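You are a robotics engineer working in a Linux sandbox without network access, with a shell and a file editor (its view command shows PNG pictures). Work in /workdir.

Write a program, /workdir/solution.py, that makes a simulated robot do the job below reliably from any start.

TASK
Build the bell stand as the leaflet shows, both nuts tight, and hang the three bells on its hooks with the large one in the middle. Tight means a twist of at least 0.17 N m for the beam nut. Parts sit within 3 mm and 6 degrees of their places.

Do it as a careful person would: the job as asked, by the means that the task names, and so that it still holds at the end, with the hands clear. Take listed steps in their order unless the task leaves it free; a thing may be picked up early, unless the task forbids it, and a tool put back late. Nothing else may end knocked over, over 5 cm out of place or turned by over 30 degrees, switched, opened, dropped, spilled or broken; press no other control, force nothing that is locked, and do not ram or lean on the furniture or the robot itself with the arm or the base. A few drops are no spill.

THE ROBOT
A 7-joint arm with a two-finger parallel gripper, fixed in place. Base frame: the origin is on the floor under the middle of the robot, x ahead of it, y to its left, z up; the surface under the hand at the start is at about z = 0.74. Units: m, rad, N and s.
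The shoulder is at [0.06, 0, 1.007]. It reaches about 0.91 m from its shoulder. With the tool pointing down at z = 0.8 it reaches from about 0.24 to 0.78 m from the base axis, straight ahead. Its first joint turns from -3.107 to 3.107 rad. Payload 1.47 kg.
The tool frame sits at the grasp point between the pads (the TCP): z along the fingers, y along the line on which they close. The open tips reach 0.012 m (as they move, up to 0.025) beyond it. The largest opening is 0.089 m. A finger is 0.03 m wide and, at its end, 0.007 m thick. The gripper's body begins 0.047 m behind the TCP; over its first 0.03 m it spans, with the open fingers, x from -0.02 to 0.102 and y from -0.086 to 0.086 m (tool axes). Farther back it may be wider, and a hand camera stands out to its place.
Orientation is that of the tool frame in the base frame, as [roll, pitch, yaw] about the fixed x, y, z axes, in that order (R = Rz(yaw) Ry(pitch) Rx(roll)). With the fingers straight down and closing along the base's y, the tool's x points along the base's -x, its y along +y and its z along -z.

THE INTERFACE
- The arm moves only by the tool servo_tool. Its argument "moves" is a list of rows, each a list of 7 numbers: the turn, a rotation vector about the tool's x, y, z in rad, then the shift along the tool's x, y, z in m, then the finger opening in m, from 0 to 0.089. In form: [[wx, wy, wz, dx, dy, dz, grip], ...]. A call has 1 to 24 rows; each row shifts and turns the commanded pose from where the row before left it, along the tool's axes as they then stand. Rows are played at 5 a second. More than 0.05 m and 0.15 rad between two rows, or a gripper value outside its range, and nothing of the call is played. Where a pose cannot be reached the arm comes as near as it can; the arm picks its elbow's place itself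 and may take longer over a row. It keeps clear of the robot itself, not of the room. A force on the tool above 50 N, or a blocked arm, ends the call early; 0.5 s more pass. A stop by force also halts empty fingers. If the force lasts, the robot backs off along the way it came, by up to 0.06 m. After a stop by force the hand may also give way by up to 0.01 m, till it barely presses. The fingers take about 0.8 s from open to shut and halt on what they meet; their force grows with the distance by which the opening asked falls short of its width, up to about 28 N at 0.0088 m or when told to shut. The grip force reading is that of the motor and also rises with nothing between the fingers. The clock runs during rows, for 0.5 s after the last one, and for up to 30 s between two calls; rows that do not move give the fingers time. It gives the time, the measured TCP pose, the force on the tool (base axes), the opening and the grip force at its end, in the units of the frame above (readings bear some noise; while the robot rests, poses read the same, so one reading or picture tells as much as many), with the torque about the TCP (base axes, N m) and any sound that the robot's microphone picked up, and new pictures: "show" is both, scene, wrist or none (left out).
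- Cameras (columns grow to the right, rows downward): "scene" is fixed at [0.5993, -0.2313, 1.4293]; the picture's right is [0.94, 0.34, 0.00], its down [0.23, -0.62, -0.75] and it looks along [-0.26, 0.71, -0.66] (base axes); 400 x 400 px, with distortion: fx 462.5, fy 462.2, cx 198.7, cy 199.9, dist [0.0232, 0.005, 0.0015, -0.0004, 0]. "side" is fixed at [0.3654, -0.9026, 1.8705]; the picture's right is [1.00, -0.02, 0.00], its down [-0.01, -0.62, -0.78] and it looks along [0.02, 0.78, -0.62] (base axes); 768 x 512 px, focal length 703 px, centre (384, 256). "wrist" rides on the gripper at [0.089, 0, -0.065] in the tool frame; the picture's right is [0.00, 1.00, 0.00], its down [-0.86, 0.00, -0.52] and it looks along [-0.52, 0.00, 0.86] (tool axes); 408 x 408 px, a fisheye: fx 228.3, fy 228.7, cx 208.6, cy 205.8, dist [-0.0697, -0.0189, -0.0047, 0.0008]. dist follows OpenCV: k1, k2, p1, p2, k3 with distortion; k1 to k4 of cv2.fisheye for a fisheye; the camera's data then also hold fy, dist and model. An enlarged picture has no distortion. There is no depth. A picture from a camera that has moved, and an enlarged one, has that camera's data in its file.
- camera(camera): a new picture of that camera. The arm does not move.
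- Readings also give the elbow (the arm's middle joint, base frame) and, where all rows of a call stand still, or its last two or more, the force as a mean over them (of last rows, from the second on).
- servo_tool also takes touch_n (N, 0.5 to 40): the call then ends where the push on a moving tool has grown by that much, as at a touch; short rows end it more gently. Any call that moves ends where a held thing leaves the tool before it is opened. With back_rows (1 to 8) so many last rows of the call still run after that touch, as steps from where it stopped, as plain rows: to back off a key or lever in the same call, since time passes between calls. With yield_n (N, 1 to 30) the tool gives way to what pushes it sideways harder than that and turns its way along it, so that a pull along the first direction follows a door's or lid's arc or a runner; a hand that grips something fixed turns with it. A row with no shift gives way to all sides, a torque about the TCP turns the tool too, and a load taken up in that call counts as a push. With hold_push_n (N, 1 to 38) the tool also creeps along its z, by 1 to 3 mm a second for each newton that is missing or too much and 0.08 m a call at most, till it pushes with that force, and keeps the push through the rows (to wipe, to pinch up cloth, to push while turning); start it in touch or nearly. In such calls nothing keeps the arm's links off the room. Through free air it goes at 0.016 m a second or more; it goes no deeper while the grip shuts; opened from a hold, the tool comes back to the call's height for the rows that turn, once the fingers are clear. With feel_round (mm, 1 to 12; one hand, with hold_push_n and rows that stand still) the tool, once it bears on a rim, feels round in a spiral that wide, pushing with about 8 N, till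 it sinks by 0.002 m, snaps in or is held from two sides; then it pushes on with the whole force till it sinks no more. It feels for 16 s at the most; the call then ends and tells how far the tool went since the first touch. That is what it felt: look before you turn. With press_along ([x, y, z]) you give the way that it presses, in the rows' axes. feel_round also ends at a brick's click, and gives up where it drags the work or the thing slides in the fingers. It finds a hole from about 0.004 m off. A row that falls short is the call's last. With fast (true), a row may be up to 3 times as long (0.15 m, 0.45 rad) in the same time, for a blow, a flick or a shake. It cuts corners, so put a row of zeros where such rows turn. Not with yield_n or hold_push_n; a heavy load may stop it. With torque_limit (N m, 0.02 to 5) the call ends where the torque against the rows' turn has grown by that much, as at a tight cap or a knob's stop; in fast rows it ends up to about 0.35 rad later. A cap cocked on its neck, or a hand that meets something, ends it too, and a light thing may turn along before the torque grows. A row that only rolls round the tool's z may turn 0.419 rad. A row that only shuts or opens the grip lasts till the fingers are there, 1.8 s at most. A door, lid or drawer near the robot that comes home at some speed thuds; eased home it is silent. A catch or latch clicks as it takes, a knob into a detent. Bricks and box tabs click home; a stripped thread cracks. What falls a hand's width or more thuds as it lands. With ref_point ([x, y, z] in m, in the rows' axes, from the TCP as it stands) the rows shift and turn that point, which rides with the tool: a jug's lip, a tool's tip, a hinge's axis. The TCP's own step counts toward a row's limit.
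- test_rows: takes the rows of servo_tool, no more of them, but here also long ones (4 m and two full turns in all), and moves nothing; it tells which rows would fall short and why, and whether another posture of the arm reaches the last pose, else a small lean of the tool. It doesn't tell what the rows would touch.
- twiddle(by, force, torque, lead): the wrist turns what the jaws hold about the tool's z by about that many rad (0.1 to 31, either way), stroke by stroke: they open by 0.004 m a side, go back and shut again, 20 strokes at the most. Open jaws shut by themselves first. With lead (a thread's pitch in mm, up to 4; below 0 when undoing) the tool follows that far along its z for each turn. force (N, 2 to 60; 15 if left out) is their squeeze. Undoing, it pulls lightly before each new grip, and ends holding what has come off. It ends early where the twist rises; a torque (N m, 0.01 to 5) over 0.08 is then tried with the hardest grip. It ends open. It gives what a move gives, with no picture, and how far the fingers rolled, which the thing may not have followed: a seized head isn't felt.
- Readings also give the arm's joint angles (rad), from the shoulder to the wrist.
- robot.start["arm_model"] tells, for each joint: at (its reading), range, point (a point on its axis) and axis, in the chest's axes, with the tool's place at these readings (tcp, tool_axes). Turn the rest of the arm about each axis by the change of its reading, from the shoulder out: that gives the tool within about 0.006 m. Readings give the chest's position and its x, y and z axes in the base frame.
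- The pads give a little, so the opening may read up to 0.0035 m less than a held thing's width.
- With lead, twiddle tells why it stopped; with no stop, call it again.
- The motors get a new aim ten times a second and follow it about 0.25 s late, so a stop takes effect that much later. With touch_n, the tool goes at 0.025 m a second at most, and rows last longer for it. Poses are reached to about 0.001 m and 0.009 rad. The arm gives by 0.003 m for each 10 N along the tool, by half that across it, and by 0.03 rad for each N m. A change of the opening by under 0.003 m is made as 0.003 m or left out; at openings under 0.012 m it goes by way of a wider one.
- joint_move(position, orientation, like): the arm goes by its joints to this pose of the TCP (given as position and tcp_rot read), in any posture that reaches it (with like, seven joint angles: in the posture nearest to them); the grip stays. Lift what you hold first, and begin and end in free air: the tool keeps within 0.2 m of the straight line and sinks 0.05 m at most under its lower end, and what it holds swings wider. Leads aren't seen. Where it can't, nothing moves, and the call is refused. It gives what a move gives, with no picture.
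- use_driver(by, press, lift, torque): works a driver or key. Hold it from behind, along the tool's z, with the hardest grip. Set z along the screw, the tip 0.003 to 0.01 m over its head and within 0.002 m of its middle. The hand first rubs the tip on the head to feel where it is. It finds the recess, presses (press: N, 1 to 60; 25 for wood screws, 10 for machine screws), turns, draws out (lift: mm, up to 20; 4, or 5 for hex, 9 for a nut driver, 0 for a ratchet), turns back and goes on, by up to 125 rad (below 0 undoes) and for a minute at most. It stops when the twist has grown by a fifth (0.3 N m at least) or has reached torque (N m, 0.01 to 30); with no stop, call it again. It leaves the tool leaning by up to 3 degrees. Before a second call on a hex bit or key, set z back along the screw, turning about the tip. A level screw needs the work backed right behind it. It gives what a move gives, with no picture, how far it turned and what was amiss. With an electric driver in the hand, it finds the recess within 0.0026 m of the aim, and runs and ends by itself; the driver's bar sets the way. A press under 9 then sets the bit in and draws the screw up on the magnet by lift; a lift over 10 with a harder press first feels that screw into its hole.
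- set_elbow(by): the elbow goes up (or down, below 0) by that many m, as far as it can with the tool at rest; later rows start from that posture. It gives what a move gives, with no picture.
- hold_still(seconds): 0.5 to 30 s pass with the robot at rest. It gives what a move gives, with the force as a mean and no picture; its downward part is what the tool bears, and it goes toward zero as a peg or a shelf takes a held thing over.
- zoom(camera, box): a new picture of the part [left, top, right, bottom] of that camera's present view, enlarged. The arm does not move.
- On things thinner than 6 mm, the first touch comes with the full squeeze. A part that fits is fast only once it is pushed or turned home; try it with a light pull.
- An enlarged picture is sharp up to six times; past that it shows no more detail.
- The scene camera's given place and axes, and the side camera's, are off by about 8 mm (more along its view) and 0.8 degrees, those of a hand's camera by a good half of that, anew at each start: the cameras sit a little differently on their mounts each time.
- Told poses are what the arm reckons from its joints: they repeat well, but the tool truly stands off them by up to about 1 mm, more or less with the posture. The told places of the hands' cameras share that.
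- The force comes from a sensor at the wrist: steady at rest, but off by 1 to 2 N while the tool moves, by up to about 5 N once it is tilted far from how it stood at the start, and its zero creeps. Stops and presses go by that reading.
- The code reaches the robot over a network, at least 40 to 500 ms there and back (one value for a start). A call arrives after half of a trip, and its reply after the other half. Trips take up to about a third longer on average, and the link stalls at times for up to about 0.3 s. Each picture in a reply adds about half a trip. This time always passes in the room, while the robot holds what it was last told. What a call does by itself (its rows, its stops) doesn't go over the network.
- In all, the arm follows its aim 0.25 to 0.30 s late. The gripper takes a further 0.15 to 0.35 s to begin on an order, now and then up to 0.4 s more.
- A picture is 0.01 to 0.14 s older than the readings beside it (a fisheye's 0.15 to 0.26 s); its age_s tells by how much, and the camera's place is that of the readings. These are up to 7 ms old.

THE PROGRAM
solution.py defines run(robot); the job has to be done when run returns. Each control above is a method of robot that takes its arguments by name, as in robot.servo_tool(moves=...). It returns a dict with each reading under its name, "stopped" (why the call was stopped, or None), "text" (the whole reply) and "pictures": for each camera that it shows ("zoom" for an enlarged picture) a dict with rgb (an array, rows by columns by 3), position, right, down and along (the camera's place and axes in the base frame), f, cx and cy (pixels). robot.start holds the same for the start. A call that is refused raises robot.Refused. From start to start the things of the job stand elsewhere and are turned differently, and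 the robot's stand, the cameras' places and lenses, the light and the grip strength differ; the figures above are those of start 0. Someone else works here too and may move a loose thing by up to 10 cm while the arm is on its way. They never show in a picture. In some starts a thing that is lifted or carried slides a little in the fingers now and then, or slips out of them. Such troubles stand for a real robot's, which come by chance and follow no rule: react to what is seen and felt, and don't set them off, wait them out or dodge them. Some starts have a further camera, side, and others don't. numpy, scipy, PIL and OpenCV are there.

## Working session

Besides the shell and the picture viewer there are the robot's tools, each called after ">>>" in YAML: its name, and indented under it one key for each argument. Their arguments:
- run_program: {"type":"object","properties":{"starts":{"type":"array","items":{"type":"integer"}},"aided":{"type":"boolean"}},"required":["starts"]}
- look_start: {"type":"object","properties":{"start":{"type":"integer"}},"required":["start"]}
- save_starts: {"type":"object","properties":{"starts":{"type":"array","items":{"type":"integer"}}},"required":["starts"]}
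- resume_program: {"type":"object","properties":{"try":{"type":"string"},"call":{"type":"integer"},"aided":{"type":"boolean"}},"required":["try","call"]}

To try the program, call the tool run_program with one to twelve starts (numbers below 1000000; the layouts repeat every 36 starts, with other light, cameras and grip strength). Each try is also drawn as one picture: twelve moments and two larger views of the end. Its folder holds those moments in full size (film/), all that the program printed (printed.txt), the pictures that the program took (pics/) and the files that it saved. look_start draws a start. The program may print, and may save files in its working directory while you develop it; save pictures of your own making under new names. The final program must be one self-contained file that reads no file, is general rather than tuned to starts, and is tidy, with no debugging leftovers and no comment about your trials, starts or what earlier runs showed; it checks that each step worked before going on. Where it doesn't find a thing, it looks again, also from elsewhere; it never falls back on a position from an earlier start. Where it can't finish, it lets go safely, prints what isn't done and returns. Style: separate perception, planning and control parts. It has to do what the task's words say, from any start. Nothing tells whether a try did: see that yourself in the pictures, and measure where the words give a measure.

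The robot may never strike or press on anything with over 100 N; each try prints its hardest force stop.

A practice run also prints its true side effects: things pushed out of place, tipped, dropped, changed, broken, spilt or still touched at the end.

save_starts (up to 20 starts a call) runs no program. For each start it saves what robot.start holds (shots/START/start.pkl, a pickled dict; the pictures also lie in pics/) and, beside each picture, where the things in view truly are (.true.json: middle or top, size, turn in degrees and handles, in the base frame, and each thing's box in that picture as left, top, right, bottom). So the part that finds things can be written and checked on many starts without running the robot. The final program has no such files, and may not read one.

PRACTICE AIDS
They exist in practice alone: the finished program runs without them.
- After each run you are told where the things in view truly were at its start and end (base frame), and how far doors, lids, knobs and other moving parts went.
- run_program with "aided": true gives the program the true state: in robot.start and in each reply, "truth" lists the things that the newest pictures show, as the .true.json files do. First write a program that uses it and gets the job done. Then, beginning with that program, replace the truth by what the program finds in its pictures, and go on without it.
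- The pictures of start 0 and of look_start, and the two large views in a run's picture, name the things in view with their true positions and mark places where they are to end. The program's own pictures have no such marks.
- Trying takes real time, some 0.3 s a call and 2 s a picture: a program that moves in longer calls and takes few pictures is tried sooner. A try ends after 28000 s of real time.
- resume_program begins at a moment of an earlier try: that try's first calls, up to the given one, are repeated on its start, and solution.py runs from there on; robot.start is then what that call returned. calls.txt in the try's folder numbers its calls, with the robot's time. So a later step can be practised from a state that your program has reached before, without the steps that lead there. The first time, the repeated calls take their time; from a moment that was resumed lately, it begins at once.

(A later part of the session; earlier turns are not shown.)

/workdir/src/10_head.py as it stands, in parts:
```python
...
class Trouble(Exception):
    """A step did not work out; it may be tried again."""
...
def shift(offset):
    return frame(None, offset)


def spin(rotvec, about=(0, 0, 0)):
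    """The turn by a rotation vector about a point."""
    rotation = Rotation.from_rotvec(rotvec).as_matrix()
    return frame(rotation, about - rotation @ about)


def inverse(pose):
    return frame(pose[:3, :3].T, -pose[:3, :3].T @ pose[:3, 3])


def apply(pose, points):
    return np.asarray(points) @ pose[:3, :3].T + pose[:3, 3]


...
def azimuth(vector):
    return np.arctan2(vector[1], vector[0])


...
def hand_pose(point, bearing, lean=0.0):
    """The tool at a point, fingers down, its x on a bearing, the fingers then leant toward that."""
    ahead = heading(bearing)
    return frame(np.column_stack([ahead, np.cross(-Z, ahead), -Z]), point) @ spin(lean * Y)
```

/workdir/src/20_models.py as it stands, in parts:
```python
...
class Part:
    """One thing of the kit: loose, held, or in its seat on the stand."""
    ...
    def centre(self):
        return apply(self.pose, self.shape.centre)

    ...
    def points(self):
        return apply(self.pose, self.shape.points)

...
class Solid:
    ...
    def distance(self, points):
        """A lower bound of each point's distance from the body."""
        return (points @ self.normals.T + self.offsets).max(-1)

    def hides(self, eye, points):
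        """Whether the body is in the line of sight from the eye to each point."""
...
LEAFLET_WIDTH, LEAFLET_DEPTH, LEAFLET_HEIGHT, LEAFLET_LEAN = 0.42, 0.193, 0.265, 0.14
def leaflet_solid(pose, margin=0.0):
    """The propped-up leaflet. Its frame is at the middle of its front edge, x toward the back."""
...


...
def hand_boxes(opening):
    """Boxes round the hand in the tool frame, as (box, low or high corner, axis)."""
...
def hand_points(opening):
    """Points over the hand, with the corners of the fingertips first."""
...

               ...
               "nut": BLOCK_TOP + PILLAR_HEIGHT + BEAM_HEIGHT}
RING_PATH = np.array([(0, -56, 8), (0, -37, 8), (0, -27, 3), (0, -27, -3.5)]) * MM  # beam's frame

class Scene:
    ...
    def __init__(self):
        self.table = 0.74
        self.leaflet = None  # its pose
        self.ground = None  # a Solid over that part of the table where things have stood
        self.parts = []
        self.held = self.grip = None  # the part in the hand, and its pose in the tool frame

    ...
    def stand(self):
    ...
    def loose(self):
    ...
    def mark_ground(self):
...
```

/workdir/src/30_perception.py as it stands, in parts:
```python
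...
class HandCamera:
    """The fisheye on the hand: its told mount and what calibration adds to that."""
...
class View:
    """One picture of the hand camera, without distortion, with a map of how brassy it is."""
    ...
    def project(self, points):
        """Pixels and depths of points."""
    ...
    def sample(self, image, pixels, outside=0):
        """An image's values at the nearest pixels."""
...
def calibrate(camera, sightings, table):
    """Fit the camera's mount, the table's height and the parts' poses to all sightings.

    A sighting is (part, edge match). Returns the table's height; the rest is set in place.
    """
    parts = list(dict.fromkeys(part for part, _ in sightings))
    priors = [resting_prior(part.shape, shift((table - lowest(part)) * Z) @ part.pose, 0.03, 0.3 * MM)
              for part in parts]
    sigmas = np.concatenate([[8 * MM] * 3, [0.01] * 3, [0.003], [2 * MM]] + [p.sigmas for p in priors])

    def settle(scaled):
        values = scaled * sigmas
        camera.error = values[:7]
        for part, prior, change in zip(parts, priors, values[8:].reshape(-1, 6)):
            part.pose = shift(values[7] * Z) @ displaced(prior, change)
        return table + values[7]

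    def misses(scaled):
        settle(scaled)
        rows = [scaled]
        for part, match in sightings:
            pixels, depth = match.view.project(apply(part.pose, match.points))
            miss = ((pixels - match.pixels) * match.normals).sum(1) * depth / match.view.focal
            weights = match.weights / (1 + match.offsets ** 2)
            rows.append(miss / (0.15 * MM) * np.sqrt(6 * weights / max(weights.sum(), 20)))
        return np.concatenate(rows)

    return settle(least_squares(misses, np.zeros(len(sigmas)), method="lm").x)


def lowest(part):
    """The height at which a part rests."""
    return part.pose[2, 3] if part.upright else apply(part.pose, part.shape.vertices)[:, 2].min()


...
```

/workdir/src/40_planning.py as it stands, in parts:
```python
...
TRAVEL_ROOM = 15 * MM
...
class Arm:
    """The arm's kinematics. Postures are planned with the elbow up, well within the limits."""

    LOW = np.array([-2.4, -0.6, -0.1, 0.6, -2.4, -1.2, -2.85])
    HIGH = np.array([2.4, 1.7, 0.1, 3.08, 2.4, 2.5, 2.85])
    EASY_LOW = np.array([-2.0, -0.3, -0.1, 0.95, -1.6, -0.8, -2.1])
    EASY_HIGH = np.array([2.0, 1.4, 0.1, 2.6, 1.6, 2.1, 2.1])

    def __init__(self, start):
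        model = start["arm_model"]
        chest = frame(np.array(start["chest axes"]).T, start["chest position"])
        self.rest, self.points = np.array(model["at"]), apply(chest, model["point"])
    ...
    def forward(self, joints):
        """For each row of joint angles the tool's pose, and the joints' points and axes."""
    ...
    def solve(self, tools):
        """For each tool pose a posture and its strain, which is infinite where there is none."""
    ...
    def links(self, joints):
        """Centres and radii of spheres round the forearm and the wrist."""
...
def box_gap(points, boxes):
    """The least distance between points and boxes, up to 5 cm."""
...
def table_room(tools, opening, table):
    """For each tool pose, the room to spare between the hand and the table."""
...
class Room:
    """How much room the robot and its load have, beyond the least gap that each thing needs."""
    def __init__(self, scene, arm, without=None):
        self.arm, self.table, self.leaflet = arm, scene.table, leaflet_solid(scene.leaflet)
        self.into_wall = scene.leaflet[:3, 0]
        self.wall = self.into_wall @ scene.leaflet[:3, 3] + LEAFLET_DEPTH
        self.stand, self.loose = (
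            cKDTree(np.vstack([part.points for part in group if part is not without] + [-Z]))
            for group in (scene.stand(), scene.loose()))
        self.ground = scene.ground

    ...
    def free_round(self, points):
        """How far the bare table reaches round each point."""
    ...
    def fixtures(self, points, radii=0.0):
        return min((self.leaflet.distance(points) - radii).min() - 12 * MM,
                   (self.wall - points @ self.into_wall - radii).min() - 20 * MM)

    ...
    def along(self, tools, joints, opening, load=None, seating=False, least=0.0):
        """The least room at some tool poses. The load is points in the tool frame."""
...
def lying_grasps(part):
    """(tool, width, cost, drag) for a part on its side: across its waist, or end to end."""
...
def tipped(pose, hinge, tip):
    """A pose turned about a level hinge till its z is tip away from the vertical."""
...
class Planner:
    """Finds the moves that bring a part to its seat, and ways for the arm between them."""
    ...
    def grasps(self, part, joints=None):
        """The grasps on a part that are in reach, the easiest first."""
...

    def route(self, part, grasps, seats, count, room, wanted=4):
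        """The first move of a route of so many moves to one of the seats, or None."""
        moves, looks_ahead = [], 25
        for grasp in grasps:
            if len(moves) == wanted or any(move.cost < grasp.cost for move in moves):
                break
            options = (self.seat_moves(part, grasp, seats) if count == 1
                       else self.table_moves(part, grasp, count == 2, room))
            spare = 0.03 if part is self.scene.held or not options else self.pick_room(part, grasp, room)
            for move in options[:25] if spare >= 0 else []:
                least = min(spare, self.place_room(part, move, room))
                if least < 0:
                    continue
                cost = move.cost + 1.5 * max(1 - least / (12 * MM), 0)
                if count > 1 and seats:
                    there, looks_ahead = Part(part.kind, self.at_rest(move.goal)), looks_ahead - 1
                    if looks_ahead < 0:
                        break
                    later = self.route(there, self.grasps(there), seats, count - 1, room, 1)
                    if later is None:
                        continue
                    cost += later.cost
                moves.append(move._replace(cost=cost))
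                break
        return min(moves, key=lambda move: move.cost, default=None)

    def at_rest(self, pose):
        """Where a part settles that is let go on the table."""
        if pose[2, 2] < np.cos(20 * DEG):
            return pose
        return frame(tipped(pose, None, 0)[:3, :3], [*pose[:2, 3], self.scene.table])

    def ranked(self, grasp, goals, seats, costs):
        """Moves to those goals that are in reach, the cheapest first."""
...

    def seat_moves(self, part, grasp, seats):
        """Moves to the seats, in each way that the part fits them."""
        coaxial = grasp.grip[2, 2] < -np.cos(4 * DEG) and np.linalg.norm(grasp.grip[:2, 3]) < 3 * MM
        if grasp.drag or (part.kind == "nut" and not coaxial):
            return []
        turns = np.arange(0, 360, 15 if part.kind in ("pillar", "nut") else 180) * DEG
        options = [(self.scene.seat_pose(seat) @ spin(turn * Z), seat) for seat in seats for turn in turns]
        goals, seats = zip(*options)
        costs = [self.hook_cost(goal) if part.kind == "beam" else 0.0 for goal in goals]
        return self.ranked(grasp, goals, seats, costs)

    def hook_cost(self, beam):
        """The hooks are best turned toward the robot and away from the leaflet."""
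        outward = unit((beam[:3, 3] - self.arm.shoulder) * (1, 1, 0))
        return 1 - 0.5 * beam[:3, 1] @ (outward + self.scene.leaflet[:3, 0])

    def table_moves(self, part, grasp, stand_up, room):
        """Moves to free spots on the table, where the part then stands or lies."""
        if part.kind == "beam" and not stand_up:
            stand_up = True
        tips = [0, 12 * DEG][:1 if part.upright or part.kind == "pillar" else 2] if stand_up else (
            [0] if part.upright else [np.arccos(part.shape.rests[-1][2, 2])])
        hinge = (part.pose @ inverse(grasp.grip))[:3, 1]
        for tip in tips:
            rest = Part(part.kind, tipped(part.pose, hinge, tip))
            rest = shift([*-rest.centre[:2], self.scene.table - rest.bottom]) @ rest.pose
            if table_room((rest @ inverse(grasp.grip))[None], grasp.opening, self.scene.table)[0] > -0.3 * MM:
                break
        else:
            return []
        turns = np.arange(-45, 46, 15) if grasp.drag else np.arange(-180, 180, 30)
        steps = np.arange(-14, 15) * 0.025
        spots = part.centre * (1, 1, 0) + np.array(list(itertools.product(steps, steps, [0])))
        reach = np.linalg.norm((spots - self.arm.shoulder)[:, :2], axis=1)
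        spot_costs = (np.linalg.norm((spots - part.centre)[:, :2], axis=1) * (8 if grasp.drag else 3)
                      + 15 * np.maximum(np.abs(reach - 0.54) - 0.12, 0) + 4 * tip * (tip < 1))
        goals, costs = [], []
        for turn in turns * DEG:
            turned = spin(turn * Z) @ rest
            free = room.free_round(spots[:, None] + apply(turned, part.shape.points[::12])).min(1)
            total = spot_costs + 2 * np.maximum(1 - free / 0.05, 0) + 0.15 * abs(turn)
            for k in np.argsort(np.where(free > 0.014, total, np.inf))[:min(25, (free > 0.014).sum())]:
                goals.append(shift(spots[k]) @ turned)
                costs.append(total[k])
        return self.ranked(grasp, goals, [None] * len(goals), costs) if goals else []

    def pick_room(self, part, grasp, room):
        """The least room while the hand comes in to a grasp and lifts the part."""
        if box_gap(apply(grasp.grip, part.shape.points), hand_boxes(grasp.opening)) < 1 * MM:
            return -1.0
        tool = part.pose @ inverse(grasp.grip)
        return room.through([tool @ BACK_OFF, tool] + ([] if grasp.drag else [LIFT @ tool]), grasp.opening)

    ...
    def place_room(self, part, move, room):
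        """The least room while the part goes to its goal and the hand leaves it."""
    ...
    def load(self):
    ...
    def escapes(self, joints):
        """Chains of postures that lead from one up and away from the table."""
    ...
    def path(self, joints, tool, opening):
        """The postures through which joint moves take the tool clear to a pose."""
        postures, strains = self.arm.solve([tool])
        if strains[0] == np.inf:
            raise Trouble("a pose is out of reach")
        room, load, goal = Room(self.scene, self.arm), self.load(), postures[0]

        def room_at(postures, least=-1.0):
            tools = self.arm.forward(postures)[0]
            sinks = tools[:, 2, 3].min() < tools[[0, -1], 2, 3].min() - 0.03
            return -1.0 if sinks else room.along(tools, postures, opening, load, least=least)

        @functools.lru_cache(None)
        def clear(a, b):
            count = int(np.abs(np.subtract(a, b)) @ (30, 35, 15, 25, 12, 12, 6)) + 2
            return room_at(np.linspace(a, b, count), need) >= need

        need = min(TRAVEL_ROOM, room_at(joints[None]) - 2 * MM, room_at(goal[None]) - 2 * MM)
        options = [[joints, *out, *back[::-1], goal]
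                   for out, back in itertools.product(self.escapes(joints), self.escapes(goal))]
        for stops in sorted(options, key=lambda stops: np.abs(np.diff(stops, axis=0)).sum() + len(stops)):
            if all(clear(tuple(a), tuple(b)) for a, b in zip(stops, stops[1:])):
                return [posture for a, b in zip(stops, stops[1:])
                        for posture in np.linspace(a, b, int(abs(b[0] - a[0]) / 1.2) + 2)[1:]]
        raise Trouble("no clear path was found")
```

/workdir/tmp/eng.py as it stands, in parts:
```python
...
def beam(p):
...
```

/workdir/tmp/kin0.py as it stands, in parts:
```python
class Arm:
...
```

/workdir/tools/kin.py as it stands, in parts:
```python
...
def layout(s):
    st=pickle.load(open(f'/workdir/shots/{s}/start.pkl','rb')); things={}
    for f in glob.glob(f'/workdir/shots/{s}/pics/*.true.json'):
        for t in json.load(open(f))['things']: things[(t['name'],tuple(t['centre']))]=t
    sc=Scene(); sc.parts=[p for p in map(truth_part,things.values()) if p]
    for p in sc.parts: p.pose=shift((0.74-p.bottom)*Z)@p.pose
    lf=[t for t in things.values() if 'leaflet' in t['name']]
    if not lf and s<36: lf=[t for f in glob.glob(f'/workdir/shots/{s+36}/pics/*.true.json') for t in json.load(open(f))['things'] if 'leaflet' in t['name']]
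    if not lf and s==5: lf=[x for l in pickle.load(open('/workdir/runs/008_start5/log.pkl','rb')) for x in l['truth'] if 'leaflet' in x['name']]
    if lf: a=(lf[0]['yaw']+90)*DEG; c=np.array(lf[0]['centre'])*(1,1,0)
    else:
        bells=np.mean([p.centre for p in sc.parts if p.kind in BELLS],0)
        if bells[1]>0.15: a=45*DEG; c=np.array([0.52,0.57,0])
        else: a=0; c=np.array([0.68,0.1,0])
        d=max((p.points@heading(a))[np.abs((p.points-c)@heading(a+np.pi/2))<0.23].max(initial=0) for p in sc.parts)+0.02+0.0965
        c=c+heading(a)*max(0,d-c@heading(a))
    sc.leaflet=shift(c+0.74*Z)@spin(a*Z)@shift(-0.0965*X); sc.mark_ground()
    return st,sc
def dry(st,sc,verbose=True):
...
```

View /workdir/tmp/a.png

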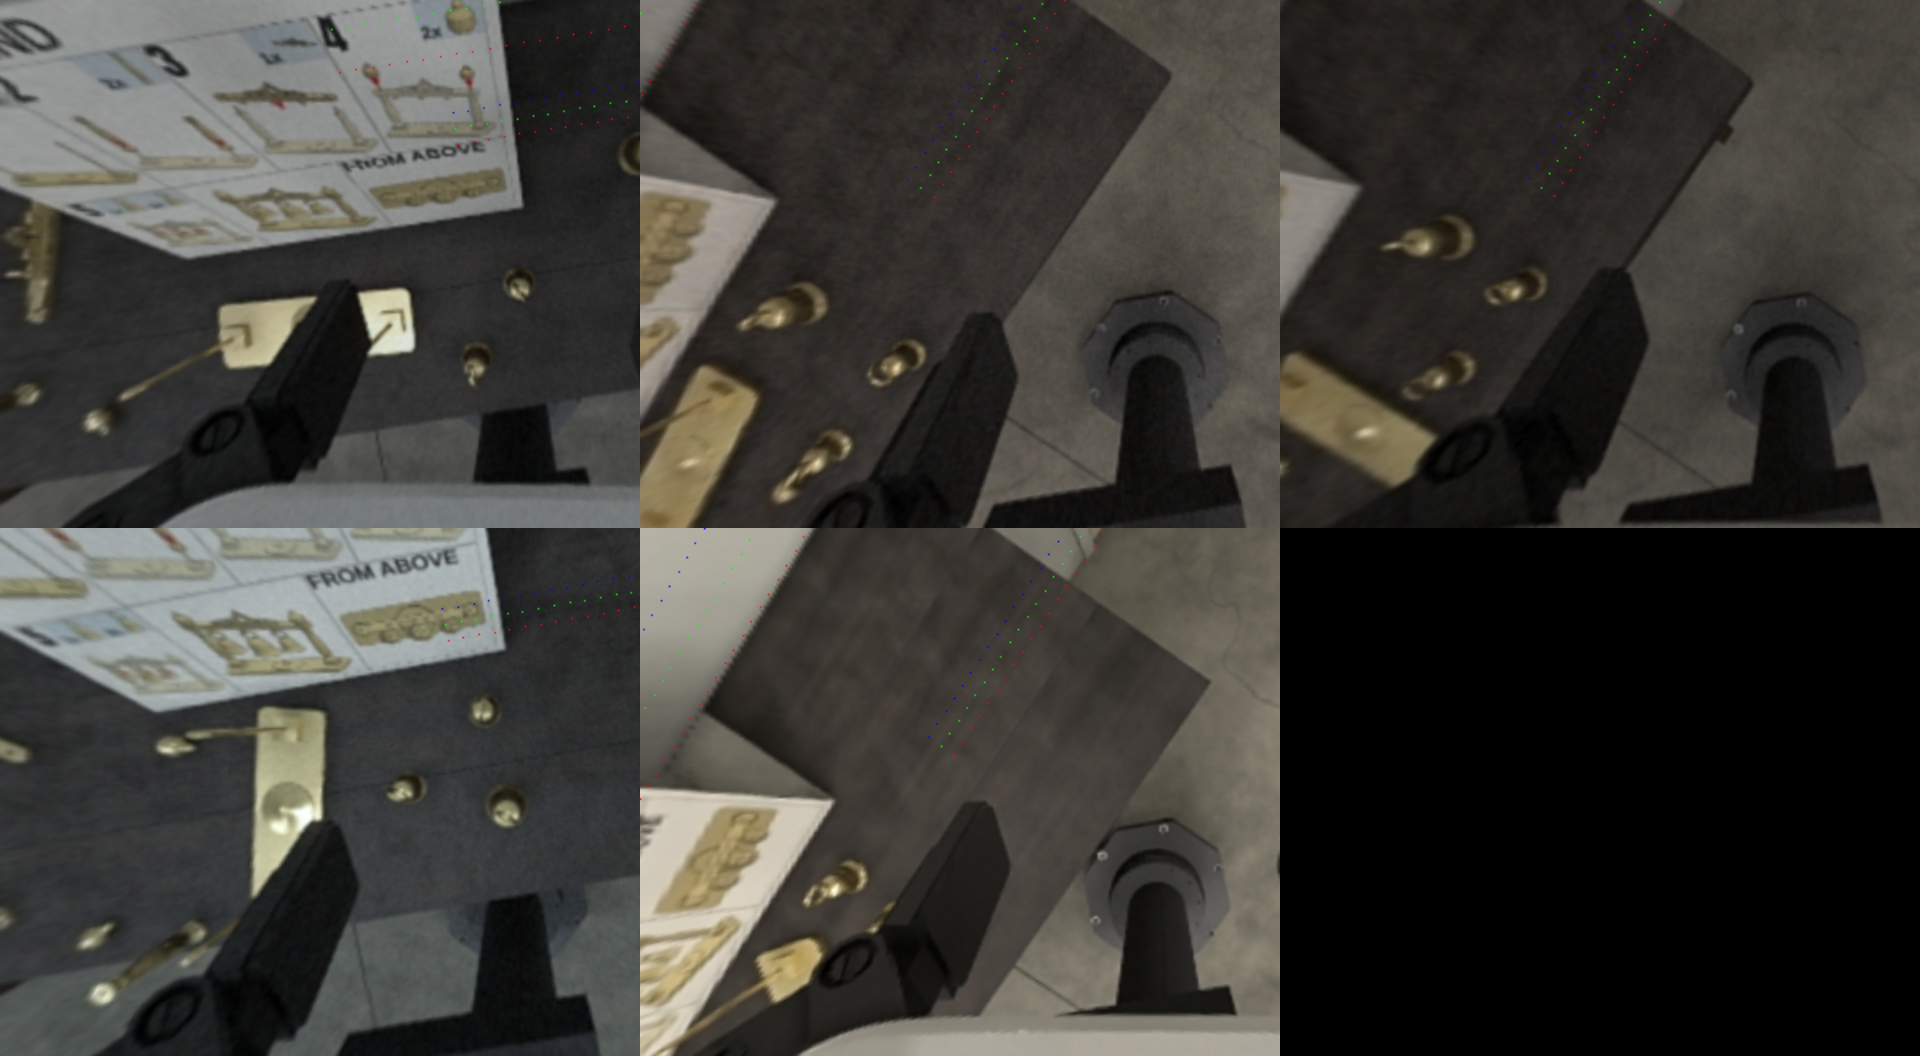

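```bash
cd /workdir && python3 - <<'EOF'
p='/workdir/src/30_perception.py'; s=open(p).read()
a=s.index('def lowest(part):')
s=s[:a]+'''def whiteness(views, points, leaflet=None):
    """How much lighter than the table some points look, from 0 to 1; 0.5 where they don't show."""
    total, seen = np.zeros((2, len(points)))
    for view in views:
        eye, (pixels, depth) = view.pose[:3, 3], view.project(points)
        weight = view.sample(view.free, pixels, False) * (depth > 0.1)
        weight = weight / np.maximum(np.linalg.norm(points - eye, axis=1), 0.1) ** 6
        if leaflet is not None:
            weight *= ~leaflet.hides(eye, points)
        total += weight * np.clip(view.sample(view.light, pixels) - 1.4, 0, 1)
        seen += weight
    return np.where(seen > 0, total / np.maximum(seen, 1e-6), 0.5).astype(np.float32)


def find_leaflet(views, table):
    """The leaflet's pose, from its bright front edge on the dark table, or None."""
    cell, half = 4 * MM, 275
    axis = (np.arange(2 * half + 1) - half) * cell
    ground = np.dstack([*np.meshgrid(axis, axis), np.full((len(axis),) * 2, table)])
    white = whiteness(views, ground.reshape(-1, 3)).reshape(ground.shape[:2])
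    width = int(round(LEAFLET_WIDTH / cell))
    end = width // 2
    best = (0.35, None)
    for bearing in np.arange(-180, 180, 1.0):
        turning = cv2.getRotationMatrix2D((half, half), bearing, 1)
        turned = cv2.warpAffine(white, turning, white.shape, borderValue=0.5)[:, half:]
        strip, spot = cv2.blur(turned, (3, width - 4)), cv2.blur(turned, (3, 5))
        behind, corner = np.roll(strip, -2, 1), np.roll(spot, -3, 1)
        edges = [behind - np.roll(strip, 2, 1)]
        edges += [np.roll(corner, side * (end - 3), 0) - np.roll(corner, side * (end + 3), 0)
                  for side in (-1, 1)]
        _, score, _, (x, y) = cv2.minMaxLoc(0.6 * np.minimum.reduce(edges) + 0.4 * edges[0])
        if score > best[0]:
            best = (score, spin(bearing * DEG * Z) @ shift([x * cell, (y - half) * cell, table]))
    return best[1]


def find_wall(views, leaflet):
    """A pose on the table's back edge, x into the wall; at the leaflet's back if none shows."""
    depths, beside = np.arange(-8, 60) * 3 * MM + LEAFLET_DEPTH, np.arange(-0.6, 0.6, 0.01)
    grid = np.array(list(itertools.product(depths, beside[np.abs(beside) > 0.23], [0])))
    best = (0.1, leaflet @ shift(LEAFLET_DEPTH * X))
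    for turn in np.arange(-4, 4.1, 0.5) * DEG:
        pose = leaflet @ spin(turn * Z)
        white = whiteness(views, apply(pose, grid), leaflet_solid(leaflet, 15 * MM))
        profile = white.reshape(len(depths), -1).mean(1)
        rise = profile[4:] - profile[:-4]
        if rise.max() > best[0]:
            best = (rise.max(), pose @ shift(depths[rise.argmax() + 2] * X))
    return best[1]
'''
s=s.replace("(table - lowest(part))","(table - part.bottom)")
open(p,'w').write(s)

p='/workdir/src/20_models.py'; s=open(p).read()
s=s.replace("        self.leaflet = None  # its pose\n","        self.leaflet = self.wall = None  # their poses\n")
s=s.replace("RING_PATH = np.array([(0, -56, 8), (0, -37, 8), (0, -27, 3), (0, -27, -3.5)]) * MM  # beam's frame",
"RING_PATH = np.array([(0, -88, 8), (0, -37, 8), (0, -27, 3), (0, -27, -3.5)]) * MM  # beam's frame")
open(p,'w').write(s)

p='/workdir/src/40_planning.py'; s=open(p).read()
s=s.replace('''        self.into_wall = scene.leaflet[:3, 0]
        self.wall = self.into_wall @ scene.leaflet[:3, 3] + LEAFLET_DEPTH
''','''        self.wall = inverse(scene.wall)[0]
''')
s=s.replace('''        return min((self.leaflet.distance(points) - radii).min() - 12 * MM,
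                   (self.wall - points @ self.into_wall - radii).min() - 20 * MM)''','''        to_wall = -(points @ self.wall[:3] + self.wall[3])
        return (np.minimum(self.leaflet.distance(points), to_wall) - radii).min() - 8 * MM''')
a=s.index('    def route('); b=s.index('    def at_rest(')
s=s[:a]+'''    def route(self, part, grasps, seats, count, room, wanted=4):
        """The first move of a route of so many moves to one of the seats, or None."""
        moves, looks_ahead = [], 60 if wanted > 1 else 6
        for grasp in grasps:
            if len(moves) == wanted or looks_ahead <= 0 or any(move.cost < grasp.cost for move in moves):
                break
            if count == 1:
                options = self.seat_moves(part, grasp, seats)
                if not options:
                    continue
            elif (rest := self.rest_for(part, grasp, count == 2)) is None:
                continue
            spare = 0.03 if part is self.scene.held else self.pick_room(part, grasp, room)
            if spare < 0:
                continue
            for move in (options if count == 1 else self.table_moves(part, grasp, rest, room))[:30]:
                least = min(spare, self.place_room(part, move, room))
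                if least < 0:
                    continue
                cost = move.cost + 1.5 * max(1 - least / (12 * MM), 0)
                if count > 1 and seats:
                    there, looks_ahead = Part(part.kind, self.at_rest(move.goal)), looks_ahead - 1
                    later = self.route(there, self.grasps(there), seats, count - 1, room, 1)
                    if later is None and looks_ahead > 0:
                        continue
                    if later is None:
                        break
                    cost += later.cost
                moves.append(move._replace(cost=cost))
                break
        return min(moves, key=lambda move: move.cost, default=None)

'''+s[b:]
a=s.index('    def table_moves('); b=s.index('    def pick_room(')
s=s[:a]+'''    def rest_for(self, part, grasp, stand_up):
        """The pose over the origin in which a grasp can set a part down, or None."""
        if part.upright:
            tips = [0]
        elif stand_up:
            tips = [0] if part.kind == "pillar" else [0, 12 * DEG]
        else:
            tips = [np.arccos(part.shape.rests[-1][2, 2])]
        hinge = (part.pose @ inverse(grasp.grip))[:3, 1]
        for tip in tips:
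            rest = Part(part.kind, tipped(part.pose, hinge, tip))
            pose = shift([*-rest.centre[:2], self.scene.table - rest.bottom]) @ rest.pose
            if table_room((pose @ inverse(grasp.grip))[None], grasp.opening, self.scene.table)[0] > 0:
                return pose
        return None

    def table_moves(self, part, grasp, rest, room):
        """Moves that set a part down on the bare table: for each turn, to a few spots."""
        steps = np.arange(-14, 15) * 0.025
        spots = part.centre * (1, 1, 0) + np.array(list(itertools.product(steps, steps, [0])))
        spots = spots[room.free_round(spots) > 0.02]
        reach = np.linalg.norm((spots - self.arm.shoulder)[:, :2], axis=1)
        spot_costs = (np.linalg.norm((spots - part.centre)[:, :2], axis=1) * (8 if grasp.drag else 3)
                      + 15 * np.maximum(np.abs(reach - 0.53) - 0.11, 0))
        tilt_cost = 1.0 if np.cos(20 * DEG) < rest[2, 2] < np.cos(2 * DEG) else 0.0
        goals, costs = [], []
        for turn in (np.arange(-60, 61, 15) if grasp.drag else np.arange(-180, 180, 30)) * DEG:
            turned = spin(turn * Z) @ rest
            free = room.free_round(spots[:, None] + apply(turned, part.shape.points[::12])).min(1)
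            total = np.where(free > 0.014, spot_costs + 2.5 * np.maximum(1 - free / 0.07, 0), np.inf)
            for _ in range(4):
                if total.min(initial=np.inf) < np.inf:
                    best = total.argmin()
                    goals.append(shift(spots[best]) @ turned)
                    costs.append(total[best] + tilt_cost + 0.15 * abs(turn))
                    total += 1.5 * (np.linalg.norm(spots - spots[best], axis=1) < 0.1)
                    total[best] = np.inf
        return self.ranked(grasp, goals, [None] * len(goals), costs) if goals else []

'''+s[b:]
open(p,'w').write(s)
p='/workdir/tools/kin.py'; s=open(p).read()
s=s.replace("; sc.mark_ground()","""; sc.mark_ground()
    sc.wall=sc.leaflet@shift(X*max(0.193+0.04*(s==1),0.012+max(apply(inverse(sc.leaflet),p.points)[:,0].max() for p in sc.parts)))""")
open(p,'w').write(s)
EOF
cat > tmp/t.py <<'EOF'
exec(open('tools/load.py').read())
for s in (1,5,11,12,15):
    st=pickle.load(open(f'shots/{s}/start.pkl','rb')); cam=HandCamera(st); L=pickle.load(open(f'runs/008_start{s}/log.pkl','rb'))
    views=[View(l['pic'],cam,0.089) for l in L]; T=find_leaflet(views,0.74); t=time.time(); W=find_wall(views,T); print(s,(inverse(T)@W)[:3,3],np.degrees(azimuth(W[:3,0])),time.time()-t)
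EOF
python3 tmp/t.py; export OPENBLAS_NUM_THREADS=1
(timeout 400 python3 tools/kin.py $(seq 0 12) > tmp/k1.txt & timeout 400 python3 tools/kin.py $(seq 13 25) > tmp/k2.txt; wait); cat tmp/k1.txt tmp/k2.txt | sed -E 's/\(([0-9.]+),[0-9]+,[0-3]s\)//g'
```

```text
1 [0.238  0.0042 0.    ] 3.391492905405566e-17 0.07129073143005371
5 [ 0.202 -0.     0.   ] 45.00000000000001 0.07358646392822266
11 [ 0.196  -0.0034  0.    ] 45.0 0.06839323043823242
12 [0.202  0.0018 0.    ] 0.5 0.07204532623291016
15 [ 0.196 -0.     0.   ] 45.00000000000001 0.06924939155578613
0 pi0>S0 pi0>S0 be15>S15 nu-30>T63 nu0>S0 nu0>T-1 nu30>T-50 nu0>S0 sm-10>S-10 la-10>S-10 sm-10>S-10 4
1 pi0>S0 pi45>S45 be15>S15 nu-30>T63 nu0>S0 nu-30>T63 nu0>S0 sm10>S10 !!!FAIL large bell no clear path was found 5
2 pi0>S0 pi0>S0 be30>S30 nu30>T-51 nu0>S0 nu0>T-1 nu30>T-50 nu0>S0 la10>S10 sm10>S10 sm20>S20 5
3 pi0>S0 pi0>S0 be0>S0 nu30>T-51 nu0>S0 nu-30>T63 nu0>S0 sm10>S10 !!!FAIL large bell no way was found to move the small bell 125
4 pi0>S0 pi15>S15 be0>S0 nu45>T-48 nu0>S0 nu0>T1 nu30>T-50 nu0>S0 sm10>S10 la10>S10 sm10>S10 5
5 pi0>S0 pi0>S0 be15>S15 nu30>T-51 nu0>S0 nu15>T16 nu-15>T65 nu0>S0 sm10>S10 la10>S10 sm10>S10 4
6 pi0>S0 pi0>S0 be0>S0 nu45>T-48 nu0>S0 nu30>T-51 nu0>S0 sm10>S10 la10>S10 sm10>S10 4
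7 pi0>S0 pi0>S0 be15>S15 nu-30>T63 nu0>S0 nu0>T1 nu-30>T62 nu0>S0 sm-10>S-10 la-10>S-10 sm10>S10 6
8 pi15>S15 pi30>S30 be0>S0 nu-30>T63 nu0>S0 nu45>T-48 nu0>S0 la10>S10 sm10>S10 sm10>S10 4
9 pi0>S0 pi15>S15 be0>S0 nu-30>T63 nu0>S0 nu30>T-51 nu0>S0 sm-10>S-10 la-10>S-10 sm-10>S-10 6
13 pi0>S0 pi0>S0 beD30>T30 be15>S15 nu15>T16 nu-30>T62 nu0>S0 nu15>T16 nu-30>T62 nu0>S0 la10>S10 sm10>S10 sm10>S10 7
14 pi0>S0 pi0>S0 be0>S0 nu45>T-48 nu0>S0 nu-30>T63 nu0>S0 la10>S10 sm20>S20 sm10>S10 4
15 pi0>S0 pi0>S0 beD30>T30 be15>S15 nu-30>T63 nu0>S0 nu0>T-1 nu30>T-50 nu0>S0 sm10>S10 sm10>S10 la10>S10 5
16 pi0>S0 pi15>S15 be30>S30 nu-30>T63 nu0>S0 nu30>T31 nu-30>T62 nu0>S0 sm10>S10 !!!FAIL large bell no clear path was found 5
17 pi0>S0 pi0>S0 be30>S30 nu30>T-51 nu0>S0 nu-30>T63 nu0>S0 sm10>S10 la10>S10 sm10>S10 5
18 pi0>S0 pi0>S0 be45>S45 nu45>T-48 nu0>S0 nu-30>T63 nu0>S0 sm10>S10 la10>S10 sm20>S20 4
19 pi0>S0 pi15>S15 be15>S15 nu30>T-51 nu0>S0 nu-30>T63 nu0>S0 sm10>S10 la10>S10 sm20>S20 4
20 pi0>S0 pi45>S45 be0>S0 nu0>T1 nu-15>T65 nu0>S0 nu0>T1 nu-15>T65 nu0>S0 sm10>S10 la10>S10 sm10>S10 6
21 pi0>S0 pi0>S0 be30>S30 nu-30>T63 nu0>S0 nu0>T1 nu-15>T65 nu0>S0 sm10>S10 la10>S10 sm10>S10 5
22 pi0>S0 pi0>S0 be15>S15 nu-30>T63 nu0>S0 nu-30>T63 nu0>S0 sm-10>S-10 sm-10>S-10 la-10>S-10 6
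23 pi0>S0 pi0>S0 be0>S0 nu45>T-48 nu0>S0 nu30>T-51 nu0>S0 !!!FAIL large bell no clear path was found 4
24 pi0>S0 pi0>S0 beD30>T30 be0>S0 nu30>T-51 nu0>S0 nu0>T-1 nu30>T-50 nu0>S0 sm-10>S-10 sm10>S10 !!!FAIL large bell no clear path was found 7
25 pi0>S0 pi0>S0 beD30>T30 be0>S0 nu15>T16 nu-30>T62 nu0>S0 nu0>T-1 nu45>T-47 nu0>S0 sm10>S10 la10>S10 sm10>S10 7
```

```bash
cd /workdir && export OPENBLAS_NUM_THREADS=1 && cat > tmp/t.py <<'EOF'
__name__='x'
exec(open('tools/kin.py').read())
orig=Planner.path
def path(self,joints,tool,opening):
    try: return orig(self,joints,tool,opening)
    except Trouble:
        room=Room(self.scene,self.arm); goal=self.arm.solve([tool])[0][0]; load=self.load()
        ra=lambda a,b:round(min(room.along(self.arm.forward(q[None])[0],q[None],opening,load,least=-1) for q in np.linspace(a,b,20))*1e3,1)
        print('held',self.scene.held and self.scene.held.kind,joints,goal,ra(joints,joints),ra(goal,goal))
        for e in (joints,goal): print([[ra(a,b) for a,b in zip([e]+c,c)] for c in self.escapes(e)])
        raise
Planner.path=path
for s in (1,23,24):
    st,sc=layout(s); print(dry(st,sc)[0][-1])
EOF
timeout 300 python3 tmp/t.py
```

```text
held large bell [-0.472   0.4162  0.      1.8949  0.1492  0.6892 -0.6849] [ 0.5985 -0.4165  0.      2.7288 -0.1682  0.6988  0.7905] 30.0 30.0
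[[], [30.0], [30.0], [30.0], [30.0], [30.0], [30.0, 30.0]]
[[], [np.float64(17.4)], [np.float64(11.5)], [np.float64(6.9)], [np.float64(0.4)], [np.float64(1.3)], [np.float64(6.9), 30.0]]
!!!FAIL large bell no clear path was found
held small bell [ 0.1261  0.2959  0.      2.0713  0.2257  0.8381 -2.0203] [ 1.2352 -0.5152  0.      2.8054 -0.1985  0.7502  1.0247] 30.0 30.0
[[], [30.0], [30.0], [30.0], [30.0], [30.0], [30.0, 30.0]]
[[], [np.float64(11.5)], [np.float64(11.9)]]
!!!FAIL large bell no clear path was found
held large bell [-0.4444 -0.3049  0.      2.7516 -0.273   0.6574  1.4623] [ 0.8799 -0.1773  0.      2.5105 -0.2026  0.7021  0.9933] 30.0 30.0
[[], [30.0], [30.0], [30.0], [30.0], [30.0], [30.0, 30.0]]
[[], [np.float64(17.5)], [np.float64(12.4)], [np.float64(8.4)], [np.float64(5.9)], [np.float64(5.9)], [np.float64(8.4), 30.0]]
!!!FAIL large bell no clear path was found
```

```bash
cd /workdir && export OPENBLAS_NUM_THREADS=1 && python3 - <<'EOF'
p='/workdir/src/40_planning.py'; s=open(p).read()
s=s.replace("LOW = np.array([-2.4, -0.6,","LOW = np.array([-2.4, -0.85,")
a=s.index('        @functools.lru_cache(None)\n        def clear'); 
s=s[:a]+'''        @functools.lru_cache(None)
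        def room_between(a, b):
            count = int(np.abs(np.subtract(a, b)) @ (30, 35, 15, 25, 12, 12, 6)) + 2
            return room_at(np.linspace(a, b, count), min(most, 0))

        most = min(TRAVEL_ROOM, room_at(joints[None]) - 2 * MM, room_at(goal[None]) - 2 * MM)
        options = sorted(([joints, *out, *back[::-1], goal]
                          for out, back in itertools.product(self.escapes(joints), self.escapes(goal))),
                         key=lambda stops: np.abs(np.diff(stops, axis=0)).sum() + len(stops))
        for need, stops in itertools.product(np.minimum([most, 8 * MM, 3 * MM], most), options):
            if all(room_between(tuple(a), tuple(b)) >= need for a, b in zip(stops, stops[1:])):
                return [posture for a, b in zip(stops, stops[1:])
                        for posture in np.linspace(a, b, int(abs(b[0] - a[0]) / 1.2) + 2)[1:]]
        raise Trouble("no clear path was found")
'''
a=s.index('    def hook_cost('); b=s.index('    def rest_for(')
s=s[:a]+'''    def hook_cost(self, beam, room):
        """How hard it will be to get at the hooks of a beam that is put on this way round."""
        stops = [hand_pose(apply(beam, ring + x * X), azimuth(beam[:3, 1]) + way, lean)
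                 for x in (-HOOK_SPACING, HOOK_SPACING) for way, lean in ((0, 0.2), (np.pi, -0.2))
                 for ring in RING_PATH[[0, -1]]]
        strains = self.arm.solve(stops)[1]
        cramped = [room.fixtures(apply(stop, hand_points(0.04))) < 0.02 for stop in stops]
        worst = (strains + 3 * np.array(cramped)).reshape(2, 2, 2).max(2).min(1).max()
        return 2 * min(worst, 10) + 0.5 * (beam[:3, 1] @ self.scene.leaflet[:3, 0] < 0)

'''+s[b:]
s=s.replace("self.hook_cost(goal) if","self.hook_cost(goal, room) if").replace("def seat_moves(self, part, grasp, seats):","def seat_moves(self, part, grasp, seats, room):").replace("self.seat_moves(part, grasp, seats)","self.seat_moves(part, grasp, seats, room)")
open(p,'w').write(s)
EOF
(timeout 200 python3 tools/kin.py 1 3 11 12 16 23 24 > tmp/k1.txt & timeout 200 python3 tools/kin.py 10 > tmp/k2.txt; wait); cat tmp/k1.txt tmp/k2.txt | sed -E 's/\(([0-9.]+),[0-9]+,[0-3]s\)//g'
```

```text
1 pi0>S0 pi45>S45 be15>S15 nu-30>T63 nu0>S0 nu-30>T63 nu0>S0 sm10>S10 la10>S10 sm10>S10 7
3 pi0>S0 pi0>S0 be0>S0 nu45>T-48 nu0>S0 nu30>T-51 nu0>S0 la-10>S-10 sm-10>S-10 sm-10>S-10 3
11 pi0>S0 pi15>S15 beD30>T30 be30>S30 nu0>T1 nu-30>T62 nu0>S0 !!!FAIL nut no way was found to move the nut 3
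12 pi0>S0 pi0>S0 be45>S45 nu-30>T63 nu0>S0 !!!FAIL nut no way was found to move the nut 2
16 pi0>S0 pi15>S15 be30>S30 nu-30>T63 nu0>S0 nu30>T31 nu-30>T62 nu0>S0 sm10>S10 la-20>S-20 sm-10>S-10 6
23 pi0>S0 pi0>S0 be0>S0 nu-30>T63 nu0>S0 nu30>T-51 nu0>S0 sm-10>S-10 la-10>S-10 sm-10>S-10 4
24 pi0>S0 pi0>S0 beD30>T30 be0>S0 nu30>T-51 nu0>S0 nu0>T-1 nu30>T-50 nu0>S0 sm-10>S-10 sm10>S10 la10>S10 8
10 pi0>S0 pi0>S0 be0>S0 nu-30>T63 nu0>S0 nu-30>T-31 nu30>T-50 nu0>S0 sm-10>S-10 sm-10>S-10 la-10>S-10 6
```

```bash
cd /workdir && export OPENBLAS_NUM_THREADS=1 && cat > tmp/t.py <<'EOF'
__name__='x'
exec(open('tools/kin.py').read())
for s in (11,12):
    st,sc=layout(s); dry(st,sc); arm=Arm(st); pl=Planner(sc,arm)
    for part in sc.loose():
        if part.kind!='nut': continue
        room=Room(sc,arm,part); print(s,part.centre,np.degrees(azimuth(part.pose[:3,2])-azimuth(part.centre-arm.shoulder)),apply(inverse(sc.leaflet),part.centre))
        for tool,w,c,d in lying_grasps(part):
            q,st_=arm.solve([tool]); g=Grasp(inverse(tool)@part.pose,w,round(w+.014,3),c,d)
            if st_[0]==np.inf: continue
            qq,ss=arm.solve([tool@BACK_OFF,LIFT@tool]); S,Rr=arm.links(q)
            print(w,round(np.degrees(np.arctan2(tool[2,0],-tool[2,2]))),round(tool[:3,2]@part.pose[:3,2],2),q[0].round(2),st_.round(1),ss.round(1),round(pl.pick_room(part,g,room),4),'fix',round(room.fixtures(apply(tool,hand_points(g.opening))),4),round(room.fixtures(S[0],Rr),4),'stand',round(box_gap(apply(inverse(tool),room.stand.data),hand_boxes(g.opening)),4),pl.rest_for(part,g,False) is not None)
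EOF
timeout 300 python3 tmp/t.py
```

```text
11 [0.326  0.794  0.7523] -97.48067501932834 [0.0413 0.2899 0.0123]
0.034 35 0.04 [ 1.26  1.32  0.    0.77 -0.18  0.46  0.28] [1.1] [0.2 0.8] -0.0019 fix -0.0088 0.0627 stand 0.05 False
0.034 50 0.03 [ 1.19  1.24  0.    1.   -1.05  0.06  1.09] [1.1] [1.  1.1] -0.003 fix -0.0107 0.0807 stand 0.05 False
12 [0.601  0.296  0.7523] -135.68711350071231 [-0.0465  0.186   0.0123]
0.025 -30 0.54 [ 0.63  1.27  0.    0.61 -0.31  1.69 -0.61] [2.8] [inf inf] -1.0 fix -0.0079 0.044 stand 0.05 True
0.025 -15 0.31 [ 0.56  0.91  0.    1.24 -0.18  1.2  -0.63] [0.2] [0.2 0.2] -0.0037 fix -0.0037 0.0615 stand 0.05 True
0.025 0 0.05 [ 0.51  0.75  0.    1.55  0.    0.84 -0.77] [0.1] [0.1 0.1] -0.0025 fix -0.0025 0.0725 stand 0.0388 True
0.025 15 -0.21 [ 0.46  0.64  0.    1.8   0.37  0.55 -1.12] [0.1] [0.1 0.1] -0.002 fix 0.0046 0.0851 stand 0.0004 True
0.025 30 -0.45 [ 0.43  0.6   0.    1.9   0.98  0.47 -1.7 ] [0.2] [0.1 0.1] -0.002 fix 0.0078 0.0894 stand 0.0 True
0.025 45 -0.67 [ 0.36  0.61  0.    1.93  1.5   0.6  -2.23] [0.5] [0.3 0.2] -0.002 fix 0.0065 0.0865 stand 0.0 True
0.025 60 -0.84 [ 0.26  0.67  0.    1.96  1.78  0.85 -2.55] [2.] [1.5 1.6] -0.002 fix 0.0027 0.0766 stand 0.0 True
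0.025 -30 -0.45 [0.43 0.6  0.   1.9  0.98 0.47 1.44] [0.2] [0.1 0.1] -0.002 fix 0.0078 0.0895 stand 0.0 True
0.025 -15 -0.21 [0.46 0.64 0.   1.8  0.37 0.55 2.02] [0.1] [0.1 0.1] -0.002 fix 0.0046 0.0852 stand 0.0 True
0.025 0 0.05 [0.51 0.75 0.   1.55 0.   0.84 2.37] [0.9] [0.9 0.9] -0.002 fix -0.0025 0.0726 stand 0.0027 True
0.025 15 0.31 [ 0.56  0.91  0.    1.24 -0.18  1.2   2.52] [1.4] [1.4 1.4] -0.0037 fix -0.0037 0.0615 stand 0.0037 True
0.025 30 0.54 [ 0.63  1.27  0.    0.61 -0.31  1.69  2.53] [4.1] [inf inf] -1.0 fix -0.0079 0.044 stand 0.0226 True
0.034 0 0.05 [0.5  0.74 0.   1.58 0.   0.83 0.8 ] [0.1] [0.1 0.1] -0.0046 fix -0.0308 0.0739 stand 0.0242 False
0.034 20 0.05 [ 0.54  0.64  0.    1.81 -0.55  0.51  1.29] [0.1] [0.1 0.1] 0.0045 fix 0.0045 0.1142 stand 0.0272 False
0.034 35 0.04 [ 0.58  0.62  0.    1.88 -1.16  0.5   1.88] [0.2] [0.1 0.1] 0.0144 fix 0.0144 0.1413 stand 0.034 False
0.034 50 0.03 [ 0.67  0.64  0.    1.92 -1.59  0.68  2.34] [0.8] [0.7 0.6] 0.0194 fix 0.0217 0.1597 stand 0.0365 False
0.034 0 0.05 [ 0.5   0.74  0.    1.58  0.    0.83 -2.34] [0.8] [0.8 0.8] 0.0128 fix 0.0138 0.0739 stand 0.0242 False
0.034 20 0.05 [ 0.42  0.95  0.    1.16  0.24  1.3  -2.52] [1.5] [1.6 1.4] 0.0021 fix 0.0021 0.028 stand 0.0328 False
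```

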